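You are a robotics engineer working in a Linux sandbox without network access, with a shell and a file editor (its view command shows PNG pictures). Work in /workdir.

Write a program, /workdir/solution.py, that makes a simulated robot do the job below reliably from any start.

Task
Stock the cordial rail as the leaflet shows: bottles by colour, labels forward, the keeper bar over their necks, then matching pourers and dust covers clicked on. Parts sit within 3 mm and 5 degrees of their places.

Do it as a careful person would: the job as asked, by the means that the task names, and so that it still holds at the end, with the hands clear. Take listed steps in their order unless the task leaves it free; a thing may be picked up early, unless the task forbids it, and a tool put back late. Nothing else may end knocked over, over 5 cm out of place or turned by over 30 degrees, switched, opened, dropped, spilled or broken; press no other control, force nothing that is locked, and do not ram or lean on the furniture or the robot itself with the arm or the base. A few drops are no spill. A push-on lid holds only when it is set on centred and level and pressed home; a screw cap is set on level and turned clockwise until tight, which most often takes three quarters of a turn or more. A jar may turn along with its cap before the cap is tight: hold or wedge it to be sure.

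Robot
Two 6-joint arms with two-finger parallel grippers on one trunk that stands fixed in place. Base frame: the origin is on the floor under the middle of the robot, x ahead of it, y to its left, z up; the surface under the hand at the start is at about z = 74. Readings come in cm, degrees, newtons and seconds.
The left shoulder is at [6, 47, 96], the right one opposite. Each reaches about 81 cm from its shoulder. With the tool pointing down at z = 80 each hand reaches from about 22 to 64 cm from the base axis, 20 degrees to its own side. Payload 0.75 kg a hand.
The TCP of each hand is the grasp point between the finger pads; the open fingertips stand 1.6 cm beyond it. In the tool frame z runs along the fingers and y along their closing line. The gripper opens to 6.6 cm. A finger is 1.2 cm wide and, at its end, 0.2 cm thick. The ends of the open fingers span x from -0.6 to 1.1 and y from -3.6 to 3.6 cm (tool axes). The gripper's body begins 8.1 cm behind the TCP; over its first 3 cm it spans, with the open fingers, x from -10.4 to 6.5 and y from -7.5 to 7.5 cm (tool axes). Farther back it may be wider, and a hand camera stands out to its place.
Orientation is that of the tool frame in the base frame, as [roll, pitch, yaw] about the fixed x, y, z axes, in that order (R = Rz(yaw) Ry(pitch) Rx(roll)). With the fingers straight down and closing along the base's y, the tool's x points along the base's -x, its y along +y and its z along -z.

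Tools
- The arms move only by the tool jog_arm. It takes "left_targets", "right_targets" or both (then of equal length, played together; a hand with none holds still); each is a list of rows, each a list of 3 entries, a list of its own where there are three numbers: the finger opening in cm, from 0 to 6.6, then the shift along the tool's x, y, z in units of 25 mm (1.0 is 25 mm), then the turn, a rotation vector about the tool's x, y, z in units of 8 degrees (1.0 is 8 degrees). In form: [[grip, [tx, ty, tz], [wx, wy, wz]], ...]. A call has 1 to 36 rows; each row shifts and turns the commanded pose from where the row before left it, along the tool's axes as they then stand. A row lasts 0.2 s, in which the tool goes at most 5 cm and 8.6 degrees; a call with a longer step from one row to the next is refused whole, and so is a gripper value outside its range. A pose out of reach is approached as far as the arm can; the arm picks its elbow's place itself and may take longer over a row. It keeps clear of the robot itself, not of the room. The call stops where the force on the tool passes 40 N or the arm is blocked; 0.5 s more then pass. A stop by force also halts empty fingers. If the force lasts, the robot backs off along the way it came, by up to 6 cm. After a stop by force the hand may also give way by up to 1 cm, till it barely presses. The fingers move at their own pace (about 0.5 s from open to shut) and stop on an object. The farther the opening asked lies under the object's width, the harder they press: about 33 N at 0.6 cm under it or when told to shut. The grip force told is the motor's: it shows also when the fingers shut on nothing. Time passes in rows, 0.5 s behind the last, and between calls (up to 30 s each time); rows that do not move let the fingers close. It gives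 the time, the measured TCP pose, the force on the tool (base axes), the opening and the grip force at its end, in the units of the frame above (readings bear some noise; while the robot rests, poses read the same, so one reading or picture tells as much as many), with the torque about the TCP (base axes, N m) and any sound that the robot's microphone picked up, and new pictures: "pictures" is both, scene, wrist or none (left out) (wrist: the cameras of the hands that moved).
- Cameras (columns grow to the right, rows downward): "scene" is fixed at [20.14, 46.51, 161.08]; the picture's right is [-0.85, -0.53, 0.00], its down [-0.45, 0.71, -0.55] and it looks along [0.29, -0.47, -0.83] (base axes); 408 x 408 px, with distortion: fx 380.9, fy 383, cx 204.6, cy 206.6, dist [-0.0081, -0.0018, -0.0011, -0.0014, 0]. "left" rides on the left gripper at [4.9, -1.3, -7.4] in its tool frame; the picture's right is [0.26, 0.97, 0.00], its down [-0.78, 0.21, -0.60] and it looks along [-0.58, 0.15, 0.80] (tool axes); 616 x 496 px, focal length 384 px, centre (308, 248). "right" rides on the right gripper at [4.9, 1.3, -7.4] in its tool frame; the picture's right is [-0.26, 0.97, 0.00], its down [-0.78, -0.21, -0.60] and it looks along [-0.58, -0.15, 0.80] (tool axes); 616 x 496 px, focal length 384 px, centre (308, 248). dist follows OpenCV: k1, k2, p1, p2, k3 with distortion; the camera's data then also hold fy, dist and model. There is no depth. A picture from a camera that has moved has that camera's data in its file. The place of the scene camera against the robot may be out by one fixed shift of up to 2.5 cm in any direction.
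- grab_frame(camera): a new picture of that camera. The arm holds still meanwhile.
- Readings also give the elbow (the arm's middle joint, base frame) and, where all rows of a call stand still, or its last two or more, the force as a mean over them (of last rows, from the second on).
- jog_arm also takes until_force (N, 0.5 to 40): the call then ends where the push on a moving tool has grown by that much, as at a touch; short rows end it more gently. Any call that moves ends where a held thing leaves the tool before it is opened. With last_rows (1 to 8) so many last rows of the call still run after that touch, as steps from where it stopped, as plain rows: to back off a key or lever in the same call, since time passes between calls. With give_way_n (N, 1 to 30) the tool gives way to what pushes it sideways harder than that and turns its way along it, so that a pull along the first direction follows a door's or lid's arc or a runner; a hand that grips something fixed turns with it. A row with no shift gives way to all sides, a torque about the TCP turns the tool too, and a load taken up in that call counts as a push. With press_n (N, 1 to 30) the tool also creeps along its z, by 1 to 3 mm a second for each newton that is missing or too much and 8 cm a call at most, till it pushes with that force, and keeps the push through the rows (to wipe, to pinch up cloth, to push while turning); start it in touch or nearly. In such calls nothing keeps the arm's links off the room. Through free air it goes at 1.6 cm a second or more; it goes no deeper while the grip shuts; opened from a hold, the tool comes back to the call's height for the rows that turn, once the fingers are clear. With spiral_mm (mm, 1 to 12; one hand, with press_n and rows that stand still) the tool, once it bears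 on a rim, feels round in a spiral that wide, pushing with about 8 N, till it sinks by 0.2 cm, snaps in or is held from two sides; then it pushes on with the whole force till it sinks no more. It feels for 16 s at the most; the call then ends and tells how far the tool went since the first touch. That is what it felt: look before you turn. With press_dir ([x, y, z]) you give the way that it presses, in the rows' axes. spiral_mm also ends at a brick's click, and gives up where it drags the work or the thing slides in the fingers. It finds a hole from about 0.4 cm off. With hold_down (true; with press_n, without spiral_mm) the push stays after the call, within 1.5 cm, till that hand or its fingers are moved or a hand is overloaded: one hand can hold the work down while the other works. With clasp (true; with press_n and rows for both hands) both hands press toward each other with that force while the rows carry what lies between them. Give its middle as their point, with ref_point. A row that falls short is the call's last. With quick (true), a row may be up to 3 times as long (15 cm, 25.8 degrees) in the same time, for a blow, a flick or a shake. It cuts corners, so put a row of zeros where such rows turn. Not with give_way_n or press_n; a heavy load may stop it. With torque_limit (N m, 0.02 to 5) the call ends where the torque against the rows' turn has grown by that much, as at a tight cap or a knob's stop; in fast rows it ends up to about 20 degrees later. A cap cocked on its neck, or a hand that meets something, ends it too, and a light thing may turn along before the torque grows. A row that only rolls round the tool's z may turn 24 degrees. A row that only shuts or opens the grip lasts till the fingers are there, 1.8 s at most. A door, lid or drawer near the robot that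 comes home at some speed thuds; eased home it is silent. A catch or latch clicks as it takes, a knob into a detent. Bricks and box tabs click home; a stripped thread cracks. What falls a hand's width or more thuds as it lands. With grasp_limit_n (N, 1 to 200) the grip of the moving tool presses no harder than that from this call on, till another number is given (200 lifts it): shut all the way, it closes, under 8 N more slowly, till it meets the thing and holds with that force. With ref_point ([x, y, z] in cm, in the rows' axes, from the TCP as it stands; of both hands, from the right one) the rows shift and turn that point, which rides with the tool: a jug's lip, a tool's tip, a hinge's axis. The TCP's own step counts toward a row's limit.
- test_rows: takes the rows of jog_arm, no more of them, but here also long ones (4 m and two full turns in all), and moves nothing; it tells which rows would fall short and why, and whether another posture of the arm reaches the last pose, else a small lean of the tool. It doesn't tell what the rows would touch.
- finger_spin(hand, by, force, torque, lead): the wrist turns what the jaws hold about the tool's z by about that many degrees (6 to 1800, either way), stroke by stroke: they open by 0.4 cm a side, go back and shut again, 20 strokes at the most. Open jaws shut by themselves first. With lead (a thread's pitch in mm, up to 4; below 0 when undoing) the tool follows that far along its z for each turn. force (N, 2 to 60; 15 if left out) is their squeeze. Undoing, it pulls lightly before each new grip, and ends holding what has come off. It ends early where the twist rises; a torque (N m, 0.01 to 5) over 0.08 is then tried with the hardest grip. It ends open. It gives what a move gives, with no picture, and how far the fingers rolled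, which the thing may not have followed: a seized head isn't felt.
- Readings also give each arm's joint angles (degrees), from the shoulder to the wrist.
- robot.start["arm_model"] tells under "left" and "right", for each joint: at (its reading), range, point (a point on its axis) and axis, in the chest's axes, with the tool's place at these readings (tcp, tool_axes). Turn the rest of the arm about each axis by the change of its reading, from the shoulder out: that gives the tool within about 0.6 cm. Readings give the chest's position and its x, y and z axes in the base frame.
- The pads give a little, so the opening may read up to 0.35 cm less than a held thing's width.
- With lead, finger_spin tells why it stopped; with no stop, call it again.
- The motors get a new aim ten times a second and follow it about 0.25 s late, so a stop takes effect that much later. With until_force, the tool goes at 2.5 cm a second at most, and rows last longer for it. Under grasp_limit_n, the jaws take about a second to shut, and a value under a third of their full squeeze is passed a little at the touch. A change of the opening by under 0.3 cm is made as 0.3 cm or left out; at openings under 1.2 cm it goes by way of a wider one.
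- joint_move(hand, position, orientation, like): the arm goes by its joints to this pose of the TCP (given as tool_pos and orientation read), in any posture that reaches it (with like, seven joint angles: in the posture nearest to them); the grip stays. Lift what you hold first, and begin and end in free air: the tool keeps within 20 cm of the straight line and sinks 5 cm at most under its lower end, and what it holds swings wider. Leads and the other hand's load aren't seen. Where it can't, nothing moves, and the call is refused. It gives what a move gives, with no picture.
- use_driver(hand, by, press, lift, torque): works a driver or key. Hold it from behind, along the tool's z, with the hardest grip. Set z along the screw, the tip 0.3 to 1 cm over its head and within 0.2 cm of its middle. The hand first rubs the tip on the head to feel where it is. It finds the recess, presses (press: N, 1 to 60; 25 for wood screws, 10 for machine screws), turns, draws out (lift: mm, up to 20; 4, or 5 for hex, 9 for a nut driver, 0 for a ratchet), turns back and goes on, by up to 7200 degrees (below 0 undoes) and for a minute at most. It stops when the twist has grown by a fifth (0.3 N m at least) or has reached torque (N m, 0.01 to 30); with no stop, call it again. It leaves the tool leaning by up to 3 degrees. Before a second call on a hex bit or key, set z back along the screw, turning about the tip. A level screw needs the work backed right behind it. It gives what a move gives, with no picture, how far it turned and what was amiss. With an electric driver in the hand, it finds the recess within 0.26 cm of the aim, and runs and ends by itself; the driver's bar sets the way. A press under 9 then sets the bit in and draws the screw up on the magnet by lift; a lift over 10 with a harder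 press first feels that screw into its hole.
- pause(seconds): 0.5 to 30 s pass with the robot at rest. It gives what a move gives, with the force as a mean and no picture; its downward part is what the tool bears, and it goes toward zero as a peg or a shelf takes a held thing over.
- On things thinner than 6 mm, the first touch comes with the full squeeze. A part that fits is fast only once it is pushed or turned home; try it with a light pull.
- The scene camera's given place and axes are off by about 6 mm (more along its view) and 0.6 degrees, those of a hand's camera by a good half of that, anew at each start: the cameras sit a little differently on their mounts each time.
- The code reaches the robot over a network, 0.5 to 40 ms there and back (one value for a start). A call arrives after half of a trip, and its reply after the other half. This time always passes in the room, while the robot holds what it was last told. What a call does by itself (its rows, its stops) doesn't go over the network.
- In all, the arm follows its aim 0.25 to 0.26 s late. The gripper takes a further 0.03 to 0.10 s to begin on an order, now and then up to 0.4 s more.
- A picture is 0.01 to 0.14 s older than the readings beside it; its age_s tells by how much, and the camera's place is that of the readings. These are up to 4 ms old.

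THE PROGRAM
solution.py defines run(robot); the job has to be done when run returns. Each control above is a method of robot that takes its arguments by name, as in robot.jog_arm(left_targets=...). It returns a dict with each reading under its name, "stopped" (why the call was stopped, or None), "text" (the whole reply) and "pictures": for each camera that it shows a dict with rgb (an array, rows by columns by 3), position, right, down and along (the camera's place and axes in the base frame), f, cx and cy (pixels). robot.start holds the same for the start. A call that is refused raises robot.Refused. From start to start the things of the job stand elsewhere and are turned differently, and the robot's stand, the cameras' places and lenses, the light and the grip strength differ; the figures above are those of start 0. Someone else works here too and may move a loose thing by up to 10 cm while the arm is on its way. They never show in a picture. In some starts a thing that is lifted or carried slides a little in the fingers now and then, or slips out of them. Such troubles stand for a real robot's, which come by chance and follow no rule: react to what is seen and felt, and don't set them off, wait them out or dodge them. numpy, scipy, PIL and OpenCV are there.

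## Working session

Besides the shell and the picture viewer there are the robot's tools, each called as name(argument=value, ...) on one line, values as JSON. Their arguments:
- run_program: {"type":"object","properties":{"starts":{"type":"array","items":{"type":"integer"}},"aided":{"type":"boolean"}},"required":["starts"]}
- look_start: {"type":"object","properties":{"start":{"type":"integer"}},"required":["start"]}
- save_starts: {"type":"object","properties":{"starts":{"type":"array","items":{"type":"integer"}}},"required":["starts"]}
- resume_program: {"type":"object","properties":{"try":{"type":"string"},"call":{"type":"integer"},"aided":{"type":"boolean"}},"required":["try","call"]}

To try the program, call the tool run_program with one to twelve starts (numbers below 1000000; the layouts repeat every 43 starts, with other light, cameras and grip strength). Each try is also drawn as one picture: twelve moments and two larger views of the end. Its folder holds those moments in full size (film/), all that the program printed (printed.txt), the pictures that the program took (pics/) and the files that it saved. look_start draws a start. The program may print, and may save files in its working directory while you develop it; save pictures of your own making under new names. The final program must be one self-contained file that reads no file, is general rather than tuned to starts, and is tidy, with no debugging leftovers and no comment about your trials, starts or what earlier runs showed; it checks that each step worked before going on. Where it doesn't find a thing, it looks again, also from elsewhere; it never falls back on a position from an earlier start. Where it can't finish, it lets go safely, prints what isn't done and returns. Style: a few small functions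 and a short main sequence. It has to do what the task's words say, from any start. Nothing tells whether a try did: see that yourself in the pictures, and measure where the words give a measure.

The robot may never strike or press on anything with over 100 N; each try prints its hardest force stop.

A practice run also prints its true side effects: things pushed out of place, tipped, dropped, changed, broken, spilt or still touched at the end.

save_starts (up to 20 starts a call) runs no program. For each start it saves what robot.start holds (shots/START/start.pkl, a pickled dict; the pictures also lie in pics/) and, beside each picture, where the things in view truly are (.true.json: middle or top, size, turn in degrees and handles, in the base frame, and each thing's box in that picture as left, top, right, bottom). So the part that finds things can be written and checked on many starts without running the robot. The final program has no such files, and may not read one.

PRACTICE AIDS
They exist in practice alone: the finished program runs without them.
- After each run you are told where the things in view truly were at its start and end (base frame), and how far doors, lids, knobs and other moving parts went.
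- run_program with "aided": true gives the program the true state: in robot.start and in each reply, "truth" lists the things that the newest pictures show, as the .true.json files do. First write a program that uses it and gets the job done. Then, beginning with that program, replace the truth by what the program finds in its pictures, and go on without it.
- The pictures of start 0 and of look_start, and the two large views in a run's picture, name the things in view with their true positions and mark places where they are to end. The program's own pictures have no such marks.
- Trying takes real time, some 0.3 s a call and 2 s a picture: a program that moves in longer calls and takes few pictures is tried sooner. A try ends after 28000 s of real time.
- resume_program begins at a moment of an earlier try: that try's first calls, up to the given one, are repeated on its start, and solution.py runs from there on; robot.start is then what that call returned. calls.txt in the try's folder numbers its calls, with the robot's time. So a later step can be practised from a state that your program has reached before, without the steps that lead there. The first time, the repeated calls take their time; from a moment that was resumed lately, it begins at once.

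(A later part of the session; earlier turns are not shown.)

```bash
cd /workdir && cat sol/e_bench.py sol/f_plan.py
```

```text
# ------------------------------------------------------------------ finding

LIMITS = [box([10, 130], [-130, 100], [60, TABLE]),    # table
          box([76, 130], [-130, 100], [60, 105]),      # leaflets
          box([10, 130], [-130, -42], [60, 82]),       # other work on the right
          box([-60, 130], [62.5, 100], [0, 200]),      # wall on the left
          box([-30, 17.5], [-70, 70], [0, 86]),        # the robot's stand
          *(post(7, 86, 101, *shoulder(side)[:2]) for side in (-1, 1))]
UNEXPLORED = box([10, 130], [-70, 70], [60, 91])
BOTTLE_REGION = grid(range(34, 60, 4), range(24, 58, 4), [83])
TILE, TILES = grid(range(-9, 10, 3), range(-9, 10, 3), [0]), grid([32, 48, 64], range(-32, 54, 17), [76])


class Bench:
    """The arms, the things, and the ways to find these."""

    def __init__(self, robot):
        self.robot = robot
        self.arms = self.left, self.right = Arm(robot, 'left'), Arm(robot, 'right')
        self.rail, self.board = Rail(), Board()
        self.bar, self.bottles = Bar(self.rail), [Bottle(colour, self.rail) for colour in SOCKETS]
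        self.pourers = [Pourer(bottle) for bottle in self.bottles]
        self.covers = [Cover(pourer) for pourer in self.pourers]
        self.things = [self.rail, self.board, self.bar] + self.bottles + self.pourers + self.covers

    def other(self, arm):
        return self.arms[arm is self.left]

    def solids(self, *but):
        return [solid for thing in self.things if thing not in but for solid in thing.solids()]

    def obstacles(self, arm):
        unexplored = [UNEXPLORED] * any(thing.TALL and thing.pose is None for thing in self.things)
        return LIMITS + self.solids(arm.load) + self.other(arm).solids() + unexplored

    def go(self, arm, q):
        arm.travel(q, self.obstacles(arm))

    def park(self, arm):
        home = tool_pose([36, -42 * arm.side, 108], 0, 10)
        if not arm.load and norm((home - arm.pose)[:3, 3]) > 4:
            self.go(arm, arm.joints_for(home))

    def looker(self, point):
        """The free arm that is nearest to a point, with its fingers opened and the other arm out of its way."""
        arm = min(self.arms, key=lambda arm: (bool(arm.load), norm(point - shoulder(arm.side))))
        self.park(self.other(arm))
        arm.open_wide(self.obstacles(arm))
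        return arm

    def look(self, arm, q=None):
        if q is not None:
            self.go(arm, q)
        return View(arm, self.robot.grab_frame(camera=arm.name)['pictures'][arm.name]['rgb'], self.other(arm).solids())

    def viewpoints(self, arm, points, distances, slant=45, side=None, blockers=()):
        """Free joint angles from which the hand's camera sees the points, those that see most of them first.

        With side, a level direction, the camera stands as far to that side of them as it can.
        """
        q = look_poses(arm, points.mean(0), distances, slant)
        rays = (arm.pose_at(q) @ arm.mount)[:, :3, 3] - points.mean(0)
        facing = np.ones(len(q)) if side is None else rays @ side / norm(rays, axis=1)
        kept = np.flatnonzero(facing > .4)[:500]
        kept = kept[arm.room(q[kept], self.obstacles(arm), least=4.) > 3]
        q, fingers, others = q[kept], hand_solids(arm.width)[:2], self.other(arm).solids() + list(blockers)
        share = facing[kept] * [visible(tool @ arm.mount, points, [f.at(tool) for f in fingers] + others).mean()
                                for tool in arm.pose_at(q)]
        order = np.argsort(-share, kind='stable')
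        return q[order[share[order] > .7 * share.max(initial=0)]]

    def stations(self, arm, thing):
        """Two places from which the hand's camera sees a thing, and its seat if it has been brought there."""
        points, blockers = apply(thing.pose, thing.outline), self.solids(thing, thing.base)
        if thing.carrier and norm(thing.miss[3:]) < 8:
            points = np.vstack([points, apply(thing.base.pose @ thing.seat, rings([(5, 2.3), (8, 2.3)]))])
        for distances in np.array([[14, 26], [22, 36], [32, 50]]) + thing.size / 3:
            q = self.viewpoints(arm, points, distances, thing.SLANT if thing.carrier else 50, blockers=blockers)
            if len(q) > 5:
                rays = (arm.pose_at(q) @ arm.mount)[:, :3, 3] - points.mean(0)
                rays *= (np.linspace(1, .8, len(q)) / norm(rays, axis=1) ** 1.7)[:, None]
                ways = abs(q - arm.q).max(1)[:, None] + 2 * abs(q[:, None] - q).max(2)
                worth = abs(np.cross(rays[:, None], rays)[..., 2]) / (600 + ways)
                return list(q[list(np.unravel_index(worth.argmax(), worth.shape))])
        raise Failed(f'the {arm.name} camera has no free sight')

    def fit_rail(self, views, pose, spread, reach):
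        """Fits the rail to the views, together with all that sits in it; None if they do not show it."""
        rail = self.rail
        group = [thing for thing in self.things if thing is rail or thing.rides_on(rail)]
        parts = [(thing, inv(rail.pose) @ thing.pose, [solid for other in group if other is not thing
                                                       for solid in other.solids(inv(rail.pose))]) for thing in group]

        def edges(eye):
            rows = []
            for thing, M, others in parts:
                E = moved(M, thing.edges(apply(inv(M), eye[None])[0]))
                E = np.vstack([E, rail.fittings(eye)]) if thing is rail else E
                rows.append(E[unhidden(eye, E[:, :3], others)])
            return np.vstack(rows)
        fit = Fit(views, edges, pose, spread, reach, self.solids(*group))
        return fit if fit.count > 15 and fit.share > .45 else None

    def watch(self, arm, stations):
        """Views from the stations, each set right by the rail in it."""
        views = [self.look(arm, q) for q in stations]
        fits = [self.fit_rail([view], self.rail.pose, [.5, .5, 1, .4, .4, .3], 16) for view in views]
        if sum(fit.count for fit in fits if fit) < 40:
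            self.check_rail()
            raise Failed('the rail is not where it was')
        for view, fit in zip(views, fits):
            view.fix = self.rail.pose @ inv(fit.pose) if fit else view.fix
        return views

    def check_rail(self):
        """Looks from above whether the rail is still there, and finds it if not; tells whether it was there."""
        rail, old = self.rail, self.rail.pose
        arm = self.looker(old[:3, 3])
        for n in (1, 3, 4, 5):
            views = self.tour(arm, apply(old, rail.outline * [1, n, 1]), (30 + n, 40 + 2 * n), n, 30 + 5 * n, high=True)
            guesses = [old] + (rail.guesses(views, self.board) if views and n > 1 else [])
            fit = views and best(self.fit_rail(views, M, rail.spread, 22) for M in guesses)
            there = fit and abs(apply(fit.pose - old, rail.outline)).max() < .5
            if there or fit and n > 1:
                rail.put(old if there else levelled(fit.pose))
                return there
        raise Failed('the rail was not found')

    def best_fit(self, thing, views, guesses, spread, reach, frame=None, loose=False):
        """The best of the fits that start from the guesses, the first one if in doubt; None if none shows the thing.

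        A loose round thing has to show its colour, too, and to lie clear of the others.
        """
        blockers = self.solids(thing)
        fits = [Fit(views, thing.edges, M, spread, reach, blockers, frame) for M in guesses]
        fits = sorted(fits, key=lambda fit: -fit.count * fit.share * (1 + .1 * (fit is fits[0])))
        for fit in filter(thing.is_seen, fits):
            if not (loose and isinstance(thing, Turned)):
                return fit
            room = clearance(fit.pose[None], thing.points, self.solids(thing, thing.base, self.board), 1.)[0]
            if room > -.45 and thing.has_colour(fit, views, blockers):
                return fit

    def refit(self, thing, views, spread, reach=11, frame=None, others=()):
        """Corrects a thing's pose by the views, with other guesses to start from; tells whether they show it."""
        fit = self.best_fit(thing, views, [thing.pose, *others], spread, reach, frame)
        if fit:
            thing.put(fit.pose, thing.carrier)
        return fit is not None

    def spot(self, thing, views):
        """Finds a loose thing where it was, or anywhere in the views; tells whether it did."""
        near = [] if thing.pose is None else thing.lookalikes(thing.pose)
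        fit = self.best_fit(thing, views, near, thing.spread, thing.reach, loose=True)
        if not fit or thing.CLICKS and fit.share < .75:
            guesses = near + thing.guesses(views, self.board)
            fit = self.best_fit(thing, views, guesses, thing.spread, thing.reach, loose=True)
        if fit:
            thing.put(fit.pose)
            self.refit(thing, views, thing.spread, 7, others=thing.lookalikes(fit.pose)[1:])
        return fit is not None

    def scan(self, views):
        """Brings up to date what is known of the loose things that are not found yet or should show in the views."""
        def in_sight(thing):
            points, blockers = apply(thing.pose, thing.outline), self.solids(thing, self.board)
            return sum(view.sees(points, blockers).mean() > .6 for view in views) > 1
        for thing in self.things[1:]:
            if not thing.carrier and (thing.pose is None or in_sight(thing)):
                self.spot(thing, views)

    def read_label(self, bottle, views):
        """Finds how a standing bottle is turned, from more views if these do not show an edge of its label well."""
        blockers = [solid.grown(.4) for solid in self.solids(bottle)]
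        for side, end in product((-1, 1), bottle.LABEL_ENDS):
            if bottle.fit_label(views, blockers):
                return
            arm, points = self.looker(shoulder(side)), apply(bottle.pose, 2.6 * end + np.outer([3.6, 5.2, 6.8], UP))
            places = self.viewpoints(arm, points, (20, 32), 75, bottle.pose[:3, :3] @ end, blockers)
            views = views + [self.look(arm, q) for q in places[:1]]
        bottle.fit_label(views, blockers)

    def inspect(self, thing):
        """Looks closely at a loose thing, and forgets its pose if it is not there."""
        arm = self.looker(thing.pose[:3, 3])
        views = [self.look(arm, q) for q in self.stations(arm, thing)]
        old, found = thing.pose, self.spot(thing, views)
        self.scan(views)
        if not found:
            self.park(arm)
            thing.put(None)
        elif isinstance(thing, Bottle):
            self.read_label(thing, views)
        return found and norm((thing.pose - old)[:3, 3]) < 2

    def locate(self, thing):
        """Makes sure where a loose thing is, searching the table for it if need be."""
        tiles = sorted(TILES, key=lambda tile: min(norm(tile - thing.last), norm(tile - thing.usual) + 5))
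        for tile in tiles[:4] + tiles * (0 if thing.missing else 2):
            if any(thing.pose is not None and self.inspect(thing) for _ in range(2)):
                return
            self.scan(self.tour(self.looker(tile), tile + TILE, (26, 36), 3, high=True))
        thing.missing = True
        raise Failed(f'the {thing.name} was not found')

    def sight(self, survey, view, mark):
        """Adds to the survey what a view shows of a landmark."""
        guesses = [mark.pose] * (mark.pose is not None) + mark.guesses([view], self.board)
        spreads = [.5, .5, 3, 1.5, 1.5, .4], [3, 3, 3, 1.5, 1.5, 1.5]
        fit = best(self.best_fit(mark, [view], guesses, spread, 22) for spread in spreads)
        if fit:
            mark.put(levelled(fit.pose) if mark.pose is None else mark.pose)
            survey.note(view, fit, mark)
            survey.solve()

    def calibrate(self, survey, arm, mark, n):
        """Sights a landmark from n sides, most of which have to agree on the arms' errors; gives the views."""
        self.park(self.other(arm))
        for _ in range(5):
            for view in self.tour(arm, mark.REGION, (34, 46), 1, 25) if mark.pose is None else []:
                self.sight(survey, view, mark)
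        if mark.pose is None:
            raise Failed(f'the {mark.name} was not found')
        first, views = len(survey.sightings), []
        for q in varied(self.viewpoints(arm, apply(mark.pose, mark.outline), (24, 39), 55), arm.q, n):
            views.append(self.look(arm, q))
            self.sight(survey, views[-1], mark)
        misses = survey.solve()
        if (misses[first:] < 40).sum() < 2 * n // 3 or np.median(misses) > 15:
            raise Failed(f'the sightings of the {mark.name} do not agree')
        return views

    def find_front(self, arm):
        """Turns the rail's pose round if its tags are on the other side."""
        rail, votes = self.rail, 0
        for sense in (1, -1) * 3:
            points = apply(rail.pose, grid(np.linspace(-11, 11, 8), [3.5 * sense], [1.7]))
            for q in self.viewpoints(arm, points, (22, 36), 60, sense * rail.pose[:3, 1])[:1]:
                votes += rail.front_votes(self.look(arm, q))
            if abs(votes) >= 3:
                rail.put(rail.pose @ turn(2, 180 * (votes < 0)))
                return
        raise Failed('the front of the rail was not found')

    def tour(self, arm, points, distances, n, slant=45, high=False):
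        """Views of the points from n different places; high ones are clear of all that may stand on the table."""
        q = self.viewpoints(arm, points, distances, slant)
        return [self.look(arm, q) for q in varied(q[arm.room(q, [UNEXPLORED] * high) > 0], arm.q, n)]

    def explore(self):
        """Learns the arms' errors and where the things are."""
        left, right = self.arms
        survey = Survey(self.arms, [self.rail, self.board])
        for thing in self.things:
            thing.put(None)
        for arm in self.arms:
            arm.set_errors(np.zeros(18))
        views = self.calibrate(survey, right, self.board, 9)
        for arm, n in ((left, 9), (right, 3), (left, 2)):
            self.calibrate(survey, arm, self.rail, n)
        for thing in [self.bar] + self.pourers + self.covers:
            self.spot(thing, views)
        self.find_front(left)
        views = self.tour(left, BOTTLE_REGION, (28, 38), 3)
        for bottle in self.bottles:
            self.spot(bottle, views)
        for bottle in self.bottles:
            if bottle.pose is None:
                self.locate(bottle)


# ----------------------------------------------------------------- planning

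BACK, LIFT = 5., 3.5    # the tool's stand-off from a grasp; how far a part is lifted from where it lay
MEETING = np.array([[32, -12, 99], [54, 12, 110]])
Route = namedtuple('Route', 'cost arm grasp take meeting detour', defaults=[None, None, False])


def strain(arm, q):
    """A cost that grows toward the joints' limits and is infinite beyond them."""
    margin = np.minimum(q - LOW, HIGH - q)
    return np.where(arm.reaches(q), np.exp(-np.nan_to_num(margin).clip(0) / [5, 3, 9, 5, 8, 5]).sum(-1) * 3, np.inf)


def lever(arm, q):
    """The turn of the forearm's soft joint for each newton that pushes the tool up."""
    _, wrist, tool = links(arm.side, np.nan_to_num(q))
    return abs((np.cross(tool[:, :3, 3] - wrist[:, :3, 3], UP) * wrist[:, :3, 2]).sum(1)) / 100 * GIVE[3]


def tightness(room):
    return np.where(room > -.1, 2.5 * np.exp(-np.maximum(room, -.1) / .25), np.inf)


def cheapest(grasps, n):
    return grasps[np.argsort(grasps.cost)[:min(n, np.isfinite(grasps.cost).sum())]]


class Planner:
    """Finds how to bring a thing to its seat: in one hand, from hand to hand, or by a detour over the table."""

    def __init__(self, bench, thing):
        self.bench, self.thing = bench, thing
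        self.solids = LIMITS + bench.solids(thing)
        self.brink = apply(bench.board.pose, bench.board.points)[:, 0].min()    # from here on there is table
        self.grasps = thing.grasps(20000)
        for back in (0, .7, 1.5, 2.5):
            g = self.grasps
            self.grasps = g[hand_room(g.pose @ shift(z=-back), g.width + .1, thing.shape, 0) > -.03]
        self.fits = {arm: self.places(arm, self.grasps) for arm in bench.arms}

    def visit(self, arm, grasps, frame, rise, field):
        """Adds the cost of coming to the thing along the fingers, and of moving it straight up by rise."""
        def stops(g):
            tools = (frame if field == 'opening' else shift(z=-.2 * self.thing.CLICKS) @ frame @ g.seat) @ g.pose
            return arm.joints_for(np.array([tools @ shift(z=-back) for back in (0, BACK / 3, BACK)] +
                                           [shift(z=up) @ tools for up in (rise / 3, rise, rise + 9)]))
        g, q = grasps.copy(), stops(grasps)
        g.cost += strain(arm, q[:5]).max(0) + .4 * np.minimum(strain(arm, q[5]), 3)
        g.cost[~(abs(q[:5] - q[0]).max((0, 2)) < 35)] = np.inf
        if field == 'release':
            g.cost += g.fitting + lever(arm, q[0]) * (6 if self.thing.CLICKS else 2)
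        g = cheapest(g, len(g))
        g = g[(len(g) * np.linspace(0, 1, min(len(g), 1500), endpoint=False) ** (1 + (len(g) > 1500))).astype(int)]
        q, price, shut = stops(g), np.full(len(g), np.inf), 1.
        for i in (0, 2, 3, 4):
            shut = arm.room(q[i], self.solids, g.width, least=shut)
        for gap, narrow in ((.8, 0), (.5, .3), (.25, 1.2)):
            wide, room = np.maximum(g.width + 2 * gap, 1.3), np.where(price > narrow + tightness(shut), shut, -np.inf)
            for i in (0, 1, 2):
                room = hand_room(arm.pose_at(q[i]), wide, self.solids, room)
            here = narrow + tightness(room)
            g[field], price = np.where(here < price, wide, g[field]), np.minimum(here, price)
        g.cost += price
        return cheapest(g, len(g))

    def picks(self, arm, grasps, pose):
        """The grasps with which an arm can lift the thing; those like one that was tried before cost more."""
        grasps = grasps.copy()
        for tool in self.thing.tried:
            grasps.cost += 5 * np.exp(-2 * norm(pose @ grasps.pose - tool, axis=(1, 2)) ** 2)
        return self.visit(arm, grasps, pose, LIFT, 'opening')

    def places(self, arm, grasps):
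        grasps = grasps.copy()
        grasps.seat = self.thing.seat @ self.thing.twins(len(grasps))
        return self.visit(arm, grasps, self.thing.base.pose, self.thing.DEPTH + self.thing.HOVER, 'release')

    def fitting(self, arm, n):
        """n grasps with which an arm can seat the thing, mostly cheap ones, from all of its like sides."""
        fits = self.fits[arm]
        g = fits[(len(fits) * rng.random(n * (len(fits) > 0)) ** 2).astype(int)]
        twins = self.thing.twins(len(g))
        g.pose, g.seat = twins @ g.pose, g.seat @ inv(twins)
        return g

    def carries(self, arm, g, start, end):
        """Whether the arm has a free way between two poses of the thing."""
        return arm.free_way(*arm.joints_for(np.array([start, end]) @ g.pose), self.solids, self.thing.level, 1.3,
                            opening=g.width, load=apply(inv(g.pose), self.thing.points)) is not None

    def above(self, g):
        return shift(z=self.thing.DEPTH + self.thing.HOVER) @ self.thing.base.pose @ g.seat

    def direct(self, arm, grasps, start):
        """The best route in one hand with one of the grasps, or None."""
        for g in grasps[np.unique((len(grasps) * np.linspace(0, .9, 14) ** 3).astype(int))] if len(grasps) else []:
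            if self.carries(arm, g, start, self.above(g)):
                return Route(g.cost, arm, g)

    def pairs(self, gives, taker):
        """Pairs of grasps that hold the thing at once with room between the hands, the best first."""
        pairs = []
        for give in gives[(len(gives) * np.linspace(0, .9, 24) ** 2).astype(int)] if len(gives) else []:
            g, room = self.fitting(taker, 500), 1.
            give.release, g.opening = max(give.width + 1.2, 1.3), g.width + 1.2
            stages = (give.width, 0), (give.release, 0), (give.release, 3)
            hand = [solid.at(give.pose @ shift(z=-back)) for width, back in stages for solid in hand_solids(width)]
            for width, back in ((g.width, 0), (g.opening, 0), (g.opening, 1.5), (g.opening, 4)):
                room = hand_room(g.pose @ shift(z=-back), width, hand, room)
            g.cost += give.cost + 2 * tightness(room - .15)
            pairs += [(give, take) for take in cheapest(g, 2)]
        return sorted(pairs, key=lambda pair: pair[1].cost)

    def meeting(self, giver, give, taker, take, start):
        """A pose of the thing at which both arms can hold it, or None."""
        n = 3000
        poses = shift(*rng.uniform(*MEETING, (n, 3)).T) @ turn(2, rng.uniform(0, 360, n))
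        if not self.thing.level:
            poses = poses @ turn(1, np.degrees(np.arccos(rng.uniform(-1, 1, n)))) @ turn(2, rng.uniform(0, 360, n))
        holds = [(arm, g, arm.joints_for(poses @ g.pose), arm.joints_for(poses @ g.pose @ shift(z=-BACK - 2)))
                 for arm, g in ((giver, give), (taker, take))]
        cost = sum(strain(arm, q) + strain(arm, back) + np.where(abs(q - back).max(1) < 35, 0, np.inf)
                   for arm, _, q, back in holds)
        cost += np.nan_to_num(abs(holds[0][2] - giver.joints_for(start @ give.pose)).max(1) +
                              abs(holds[1][2] - taker.joints_for(self.above(take) @ take.pose)).max(1)) / 300
        cost += (self.brink + 6 - poses[:, 0, 3]).clip(0) / 8
        for i in np.argsort(cost)[:min(8, np.isfinite(cost).sum())]:
            wrists = [links(arm.side, q[i])[1][:3, 3] for arm, _, q, _ in holds]
            rooms = (arm.room(np.array([q[i], back[i]]), self.solids, 3.).min() for arm, _, q, back in holds)
            if ((wrists[0][1] - wrists[1][1]) * giver.side < -14 and min(rooms) > 2
                    and self.carries(giver, give, start, poses[i])
                    and self.carries(taker, take, poses[i], self.above(take))):
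                return poses[i]

    def passed(self, giver, gives, start):
        """The best route by way of the other hand, or None."""
        taker = self.bench.other(giver)
        for give, take in self.pairs(gives, taker)[:20]:
            meeting = self.meeting(giver, give, taker, take, start)
            if meeting is not None:
                return Route(take.cost + 2, giver, give, take, meeting)

    def rests(self, arm, n=6000):
        """Tool poses at which to leave the held thing on a free place, first those from where a hand can seat it."""
        thing, (inset, y) = self.thing, rng.uniform([2, -36], [26, 21], (n, 2)).T
        tilt = rng.choice(thing.STEADY, n)
        poses = turn(2, rng.uniform(0, 360, n)) @ turn(1, tilt) @ thing.twins(n)
        nearest, _, lowest = apply(poses, thing.points).min(1).T
        poses = shift(self.brink + inset - nearest, y, TABLE - lowest) @ poses
        jut = -hand_room(poses @ inv(thing.local), arm.hold.width, LIMITS[:1], 0.)    # of the fingers, under the thing
        tools = shift(z=jut) @ poses @ inv(thing.local)
        q = arm.joints_for(np.array([tools, shift(z=2) @ tools, tools @ shift(z=-BACK)]))
        cost = strain(arm, q).max(0) + tightness(arm.room(q[0], LIMITS, arm.hold.width + 1.2))
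        cost += 4 * tightness((arm.room(q[0], self.solids[1:], least=6.) - 2) / 6)
        cost += np.where(jut < 1.5, 20 * jut, np.inf) + (8 - inset).clip(0) / 4
        cost += (tilt > 0) * (1 + (12 - inset).clip(0) / 2)
        free, onward = np.argsort(cost)[:np.isfinite(cost).sum()], []
        for taker in self.bench.arms if len(free) else []:
            g = self.fitting(taker, 30000)
            i = rng.choice(free, len(g))
            g.pose, g.seat, g.cost = poses[i] @ g.pose, tools[i], g.cost + cost[i]
            onward += list(self.picks(taker, g, np.eye(4))[:10])
        return [g.seat for g in sorted(onward, key=lambda g: g.cost)] + list(tools[free[:20]])

    def route(self):
        """The cheapest route from where the thing rests or is held."""
        thing, arms = self.thing, self.bench.arms
        if thing.carrier in arms:
            arm, start = thing.carrier, thing.pose
            held = grasp_table(inv(thing.local)[None], [arm.hold.width], np.zeros(1), [arm.hold.fitting])
            routes, gives = [self.direct(arm, self.places(arm, held.repeat(500)), start)], {arm: lambda: held}
        else:
            start = shift(z=LIFT) @ thing.pose
            routes = [self.direct(arm, self.picks(arm, self.fitting(arm, 9000), thing.pose), start) for arm in arms]
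            gives = {arm: lambda arm=arm: self.picks(arm, self.grasps, thing.pose) for arm in arms}
        for arm in gives:
            if not any(route and route.cost < 4 for route in routes):
                grasps = gives[arm]()
                routes += [Route(g.cost + 10.5 * (1 + thing.detours), arm, g, detour=True) for g in grasps[:1]]
                routes += [] if thing.TALL else [self.passed(arm, grasps, start)]
        if not any(routes):
            raise Failed(f'no hand can take the {thing.name}')
        return min(filter(None, routes), key=lambda route: route.cost)
```

```bash
cd /workdir && cat sol/b_see.py; cat dev/st.py dev/aimev.py; cat dev/t_full.py
```

```text
# ------------------------------------------------------------- edge fitting
# An outline is an array with a row for each point: place, tangent, outward direction, and the
# weights on red, green and blue that are greater inside the edge than outside (all 0: any step).

FOCAL, CENTRE, SIZE = 384., np.array([308., 248.]), np.array([616, 496])
DARK, ANY, WARM = np.full(3, -1 / 3), np.zeros(3), np.array([.6, 0, -.6])
SHADES = dict(red=(-20, 14, .36), yellow=(41, 66, .58), green=(75, 150, .33), blue=(200, 260, .28), wood=(18, 66, .25))
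CELL = .5
GROUND = grid(np.arange(22, 78, CELL), np.arange(-50, 50, CELL), [TABLE]).reshape(112, 200, 3)


def outline(places, tangents, outward, weights):
    return np.hstack(np.broadcast_arrays(places, tangents, outward, weights))


def line(a, b, outward, weights, n):
    a, b = np.array(a, float), np.array(b, float)
    return outline(a + np.outer((np.arange(n) + .5) / n, b - a), (b - a) / norm(b - a), outward, weights)


def circle(centre, radius, sense, weights, n):
    a = (np.arange(n) + .5) * 2 * np.pi / n
    out = np.c_[np.cos(a), np.sin(a), 0 * a]
    return outline(centre + radius * out, np.cross(UP, out), sense * out, weights)


def turned(profile, eye, weights, n=40, pitch=.15):
    """The silhouette of a convex turned body; its profile runs from the bottom rim to the top rim."""
    P = np.array([(0, profile[0][1]), *profile, (0, profile[-1][1])], float)
    normals = np.diff(P, axis=0)[:, ::-1] * [1, -1]
    normals /= norm(normals, axis=1)[:, None]
    across, bearing, rows = np.hypot(*eye[:2]), np.arctan2(eye[1], eye[0]), []
    for (r, z), below, above in zip(P[1:-1], normals, normals[1:]):
        rim = circle([0, 0, z], r, 1, weights, n)
        faces = [np.c_[f[0] * rim[:, 6:8], np.full(n, f[1])] for f in (below, above)]
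        shown = [(f * (eye - rim[:, :3])).sum(1) > 0 for f in faces]
        rim[:, 6:9] = faces[0] + faces[1]
        rows.append(rim[shown[0] != shown[1]])
    for (r0, z0), (r1, z1), f in zip(P[1:-2], P[2:-1], normals[1:]):
        c = (r0 - f[1] / f[0] * (eye[2] - z0)) / (across + 1e-9)
        for a in bearing + np.array([-1, 1]) * np.arccos(c) if abs(c) < 1 else []:
            out = np.array([np.cos(a), np.sin(a), 0])
            rows.append(line(r0 * out + z0 * UP, r1 * out + z1 * UP, out, weights, int(abs(z1 - z0) / pitch) + 1))
    return np.vstack(rows)


def moved(M, E):
    return np.c_[apply(M, E[:, :3]), E[:, 3:6] @ M[:3, :3].T, E[:, 6:9] @ M[:3, :3].T, E[:, 9:]]


def project(M, points):
    P = apply(M, points)
    return P[..., :2] / np.maximum(P[..., 2:], 1e-3) * FOCAL + CENTRE


def sample(image, u):
    """The image at the points u, with NaN outside of it."""
    return np.stack([map_coordinates(image[..., c], [u[..., 1], u[..., 0]], order=1, cval=np.nan)
                     for c in range(image.shape[2])], -1)


def find_steps(image, u, normals, weights, reach):
    """How far along each normal the best fitting step in the image lies, and whether there is one."""
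    s = np.arange(-reach - 1, reach + 1.01, .5)
    values = sample(image, u[:, None] + normals[:, None] * s[:, None])
    steps, s, i = values[:, :-2] - values[:, 2:], s[1:-1], np.arange(len(u))
    g = np.where(weights.any(1)[:, None], (steps * weights[:, None]).sum(2), norm(steps, axis=2) / 1.7)
    g = np.nan_to_num(g, nan=-1)
    k = np.clip(np.argmax(np.minimum(g, 20 + g / 4) * (1 - .5 * abs(s) / (reach + 1)), 1), 2, len(s) - 3)
    around = np.arange(-2, 3)
    w = np.clip(g[i[:, None], k[:, None] + around] - .3 * g[i, k][:, None], 0, None)
    d = s[k] + .5 * (w @ around) / (w.sum(1) + 1e-9)
    return d, (g[i, k] > 4) & (abs(d) < reach)


def shades(image):
    """For each shade where the picture has it, once its colour cast is taken out."""
    top, low = image.max(2), image.min(2)
    greys = np.vstack([image[(top > 90) & (top < 250) & (low > .75 * top)], np.ones(3)])
    grey = np.median(greys, 0).astype(np.float32)
    hue, purity, value = cv2.split(cv2.cvtColor(image * (grey.mean() / grey), cv2.COLOR_RGB2HSV))
    masks = {name: ((hue - a) % 360 < b - a) & (purity > least) & (value > 35)
             for name, (a, b, least) in SHADES.items()}
    masks['yellow'] |= (abs(hue - 64) < 8) & (purity > .34) & (value > 200)    # over-exposed
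    masks['dark'] = (value < .45 * grey.mean()) & (purity < .4)
    masks['cream'] = (purity < np.where(abs(hue - 230) < 50, .1, .22)) & ~masks['dark']
    return {name: cv2.morphologyEx(mask.astype(np.uint8), cv2.MORPH_CLOSE, np.ones((7, 7)))
            for name, mask in masks.items()}


class View:
    """A picture of a hand's camera, with the arm's state and the solids that block the sight in it."""

    def __init__(self, arm, rgb, blockers=()):
        self.arm, self.q, self.fix = arm, arm.q, np.eye(4)
        self.image = cv2.GaussianBlur(rgb.astype(np.float32), (0, 0), .6)
        self.shades = shades(self.image)
        self.fingers, self.blockers = hand_solids(arm.width - .1)[:2], list(blockers)

    @property
    def tool(self):
        return self.fix @ self.arm.pose_at(self.q)

    @property
    def camera(self):
        return self.tool @ self.arm.mount

    def sees(self, points, blockers=()):
        tool = self.tool
        fingers = [solid.at(tool) for solid in self.fingers]
        return visible(tool @ self.arm.mount, points, fingers + self.blockers + list(blockers))

    def has(self, shade, points):
        u = np.clip(project(inv(self.camera), points).round(), 0, SIZE - 1).astype(int)
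        return self.shades[shade][u[..., 1], u[..., 0]]

    def edginess(self):
        """An image that is 1 near clear edges and 0 on plain faces."""
        slopes = [cv2.Sobel(self.image, -1, *order) for order in ((1, 0), (0, 1))]
        return cv2.GaussianBlur(np.clip(np.hypot(*slopes).max(2) / 30 - .4, 0, 1), (0, 0), 2)

    def ground(self, image, z):
        """An image of this view laid onto a level plane, on the cells of GROUND; NaN where it is not seen."""
        points = GROUND.reshape(-1, 3) + z * UP
        values = sample(image[..., None].astype(np.float32), project(inv(self.camera), points))[:, 0]
        return np.where(self.sees(points), values, np.nan).reshape(GROUND.shape[:2])


def visible(camera, points, solids):
    """Which points a camera has in its picture, with none of the solids before them."""
    seen = (abs(project(inv(camera), points) - CENTRE) < SIZE / 2 - 4).all(1)
    seen[seen] = unhidden(camera[:3, 3], points[seen], solids)
    return seen


def unhidden(eye, points, solids):
    seen = np.ones(len(points), bool)
    if len(points):
        middle = points.mean(0)
        ray, radius = middle - eye, norm(points - middle, axis=1).max()
        for solid in solids:
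            t = np.clip((solid.centre - eye) @ ray / (ray @ ray), 0, 1)
            if norm(eye + t * ray - solid.centre) < solid.radius + radius:
                seen[seen] = ~solid.hides(points[seen], eye)
    return seen


class Fit:
    """Moves a pose till the outline that edges(eye) gives lies on the steps in the views.

    spread tells how far the pose may be off, as a turn and a shift along the axes of frame (else its own).
    """

    def __init__(self, views, edges, pose, spread, reach=16, blockers=(), frame=None):
        self.pose, self.bias = pose, 0.
        F = np.eye(4) if frame is None else inv(pose) @ frame
        A = jacobian(lambda v: np.r_[untwist(inv(F) @ twist(v) @ F), v[6]], np.zeros(7))[1]
        prior = A.T @ np.diag(np.r_[spread, .3] ** -2.) @ A
        for r in [r for r in (40, 30, 22, 16, 11, 7, 5, 3, 2, 2) if r <= reach]:
            found = [self.match(view, edges, r, blockers) for view in views]
            for _ in range(3):
                J, miss, ok = (np.concatenate(a) for a in zip(*[self.linearise(*f) for f in found]))
                w = ok / (1 + (4 * miss / r) ** 2) ** 2 / (r / 3) ** 2
                H = J.T @ (J * w[:, None])
                strayed = np.r_[untwist(inv(pose) @ self.pose), self.bias]
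                step = np.linalg.solve(H + prior, J.T @ (w * miss) + prior @ strayed)
                self.pose, self.bias = self.pose @ twist(-step), self.bias - step[6]
        self.count = int((ok & (abs(miss) < 1.2)).sum())
        self.share = self.count / max(len(ok), 1)
        self.doubt = np.sqrt(np.diag(inv(H + prior)))
        self.information = H[:6, :6] - np.outer(H[6, :6], H[6, :6]) / (H[6, 6] + prior[6, 6])

    def match(self, view, edges, reach, blockers):
        to_camera = inv(view.camera)
        M = to_camera @ self.pose
        E = edges(inv(M)[:3, 3])
        E = E[view.sees(apply(self.pose, E[:, :3]), blockers)]
        u = project(M, E[:, :3])
        along, out = (project(M, E[:, :3] + .01 * E[:, k:k + 3]) - u for k in (3, 6))
        n = along[:, ::-1] * [1, -1]
        n *= (np.sign((n * out).sum(1)) / (norm(n, axis=1) + 1e-12))[:, None]
        d, ok = find_steps(view.image, u, n, E[:, 9:], reach)
        return to_camera, E[:, :3], u + n * d[:, None], n, ok

    def linearise(self, to_camera, X, targets, n, ok):
        M = to_camera @ self.pose
        P = apply(M, X)
        g = (np.c_[n, -(n * P[:, :2]).sum(1) / P[:, 2]] * FOCAL / P[:, 2:]) @ M[:3, :3]
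        miss = ((project(M, X) - targets) * n).sum(1) + self.bias
        return np.c_[np.radians(np.cross(X, g)), g, np.ones(len(X))], miss, ok


def best(fits):
    """The best of the fits that are not None, if any."""
    return max(filter(None, fits), key=lambda fit: fit.count * fit.share, default=None)


def best_place(evidence, template, yaws):
    """The level pose at which template(x, y) agrees best with the evidence on the cells of GROUND."""
    r = np.arange(-20, 20.01, CELL)
    x, y = np.meshgrid(r, r, indexing='ij')
    places = []
    for yaw in yaws:
        c, s = np.cos(np.radians(yaw)), np.sin(np.radians(yaw))
        kernel = template(c * x + s * y, c * y - s * x).astype(np.float32)
        score = cv2.filter2D(np.nan_to_num(evidence).astype(np.float32), -1, kernel, borderType=cv2.BORDER_CONSTANT)
        places.append((score.max(), *GROUND.reshape(-1, 3)[score.argmax()], yaw))
    _, x, y, z, yaw = max(places)
    return shift(x, y, z) @ turn(2, yaw)
exec(open('/workdir/dev/ov.py').read().split("if __name__")[0])
import time
def state(run,call):
    """bench as it was at the snapshot at or before this call, arms read at that call"""
    p=glob.glob(f'/workdir/runs/{run}')[0];d=pickle.load(open(p+'/log.pkl','rb'));b=Bench(Rob)
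    n=max(k for k in(int(os.path.basename(f)[5:-4]) for f in glob.glob(p+'/snap_*.pkl')) if k<=call)
    s=pickle.load(open(f'{p}/snap_{n}.pkl','rb'));N={t.name:t for t in b.things+list(b.arms)};N[None]=None
    rep=next(c[2] for c in d['calls'][call-1::-1] if 'left_tool_pos' in c[2])
    for k,(l,c) in s['things'].items(): N[k].local,N[k].carrier=l,N[c]
    for a,(e,o,pl,aim,l),m in zip(b.arms,s['arms'],s['more']): a.set_errors(e);a.read(rep);a.opening,a.load=o,N[l];a.rest(pl);a.hold=m[0]
    for k,m in s['seats'].items(): N[k].seat=m
    b.N=N;b.truth=s['truth'];return b
# evaluates the aim measurement against truth
exec(open('/workdir/dev/ov.py').read().split("if __name__")[0])
def pairs(pattern):
    for p in sorted(glob.glob('/workdir/runs/'+pattern)):
        run=os.path.basename(p);b,d,V=replay(run,lambda i,p:p['tag']=='aim');i=0
        while i<len(V)-1:
            if V[i] is not None and V[i+1] is not None and V[i+1].info['call']-V[i].info['call']<=3:
                setup(b,V[i]);setup(b,V[i+1]);arm=b.other(V[i].arm)
                for t in b.things[2:]:
                    if t.carrier is t.base: t.put(t.base.pose@shift(*t.seat[:3,3]),t.base)
                if arm.load:
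                    t=arm.load
                    # seat twin as planned: nearest twin to the held pose
                    if isinstance(t,(Pourer,Cover)): t.seat=shift(*t.seat[:3,3]);t.seat=t.seat@turn(2,t.miss[2])
                    if isinstance(t,Bar): t.seat=shift(z=12.8);t.seat=t.seat@turn(2,180*(abs(t.miss[2])>90))
                    yield run,i,b,arm,[V[i],V[i+1]]
                i+=2
            else: i+=1
FR=dict(green='apple',red='cherry',yellow='lemon',blue='blueberry')
def tname(t): return {'rail':'cordial rail','board':'pourer board'}.get(t.name) or (FR[t.colour]+' cordial bottle' if isinstance(t,Bottle) else t.name)
def err(b,t,v):
    c=apply(t.pose,(t.points.min(0)+t.points.max(0))[None]/2)[0];T=v.truth
    S=t.base.pose@t.seat;s=S[:3,3].copy();s[2]=0
    if isinstance(t,(Pourer,Cover)): ts=np.array(T[tname(t.base)]['centre'])[:2]
    else: ts=np.array(T['cordial rail']['centre'])[:2]+(s-b.rail.pose[:3,3])[:2]
    tc=np.array(T[tname(t)]['centre'])
    return np.r_[(c-s)[:2]-(tc[:2]-ts),c[2]-tc[2]]
def tilt(t): return np.degrees(np.arccos(min(1,t.pose[2,2])))
if __name__=='__main__':
    import collections;R=collections.defaultdict(list)
    for run,i,b,arm,views in pairs(sys.argv[1]):
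        t=arm.load;L=t.local.copy()
        if t.level: continue
        e0=err(b,t,views[1])
        fits=[b.fit_rail([v],b.rail.pose,[.5,.5,1,.4,.4,.3],16) for v in views]
        for v,f in zip(views,fits): v.fix=b.rail.pose@inv(f.pose) if f else np.eye(4)
        ok=refit_load(b,arm,views,[3,3,.1 if t.TALL else 1,.4,.4,.4]);e1=err(b,t,views[1])
        t.local=L.copy();S=t.base.pose@t.seat;P=(S@shift(z=t.DEPTH))[:3,3];cnt=[]
        for v in views:
            if isinstance(t,(Pourer,Cover)):
                base=t.base
                def edges(eye):
                    E=base.edges(eye)
                    return E[E[:,2]>12] if isinstance(base,Bottle) else E
                f=Fit([v],edges,base.pose,[.01,.01,.01,.2,.2,.2],5,b.solids(base,t))
                v.fix=base.pose@inv(f.pose)@v.fix;cnt.append((f.count,round(f.share,2)))
        refit_load(b,arm,views,[3,3,.1 if t.TALL else 1,.4,.4,.4]);e2=err(b,t,views[1])
        print(run,i,t.name,'hand',e0,'now',e1,'local',e2,cnt,ok,'tilt',round(tilt(t),1),views[1].truth[tname(t)]['tilt'])
        R[type(t).__name__].append(np.r_[e0,e1,e2])
    for k,v in R.items(): v=np.array(v);print(k,len(v),'mean',v.mean(0),'sd',v.std(0))
def main(robot):
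    _run(robot)
    for t in STATE['b'].things: note('END',show(t))
```

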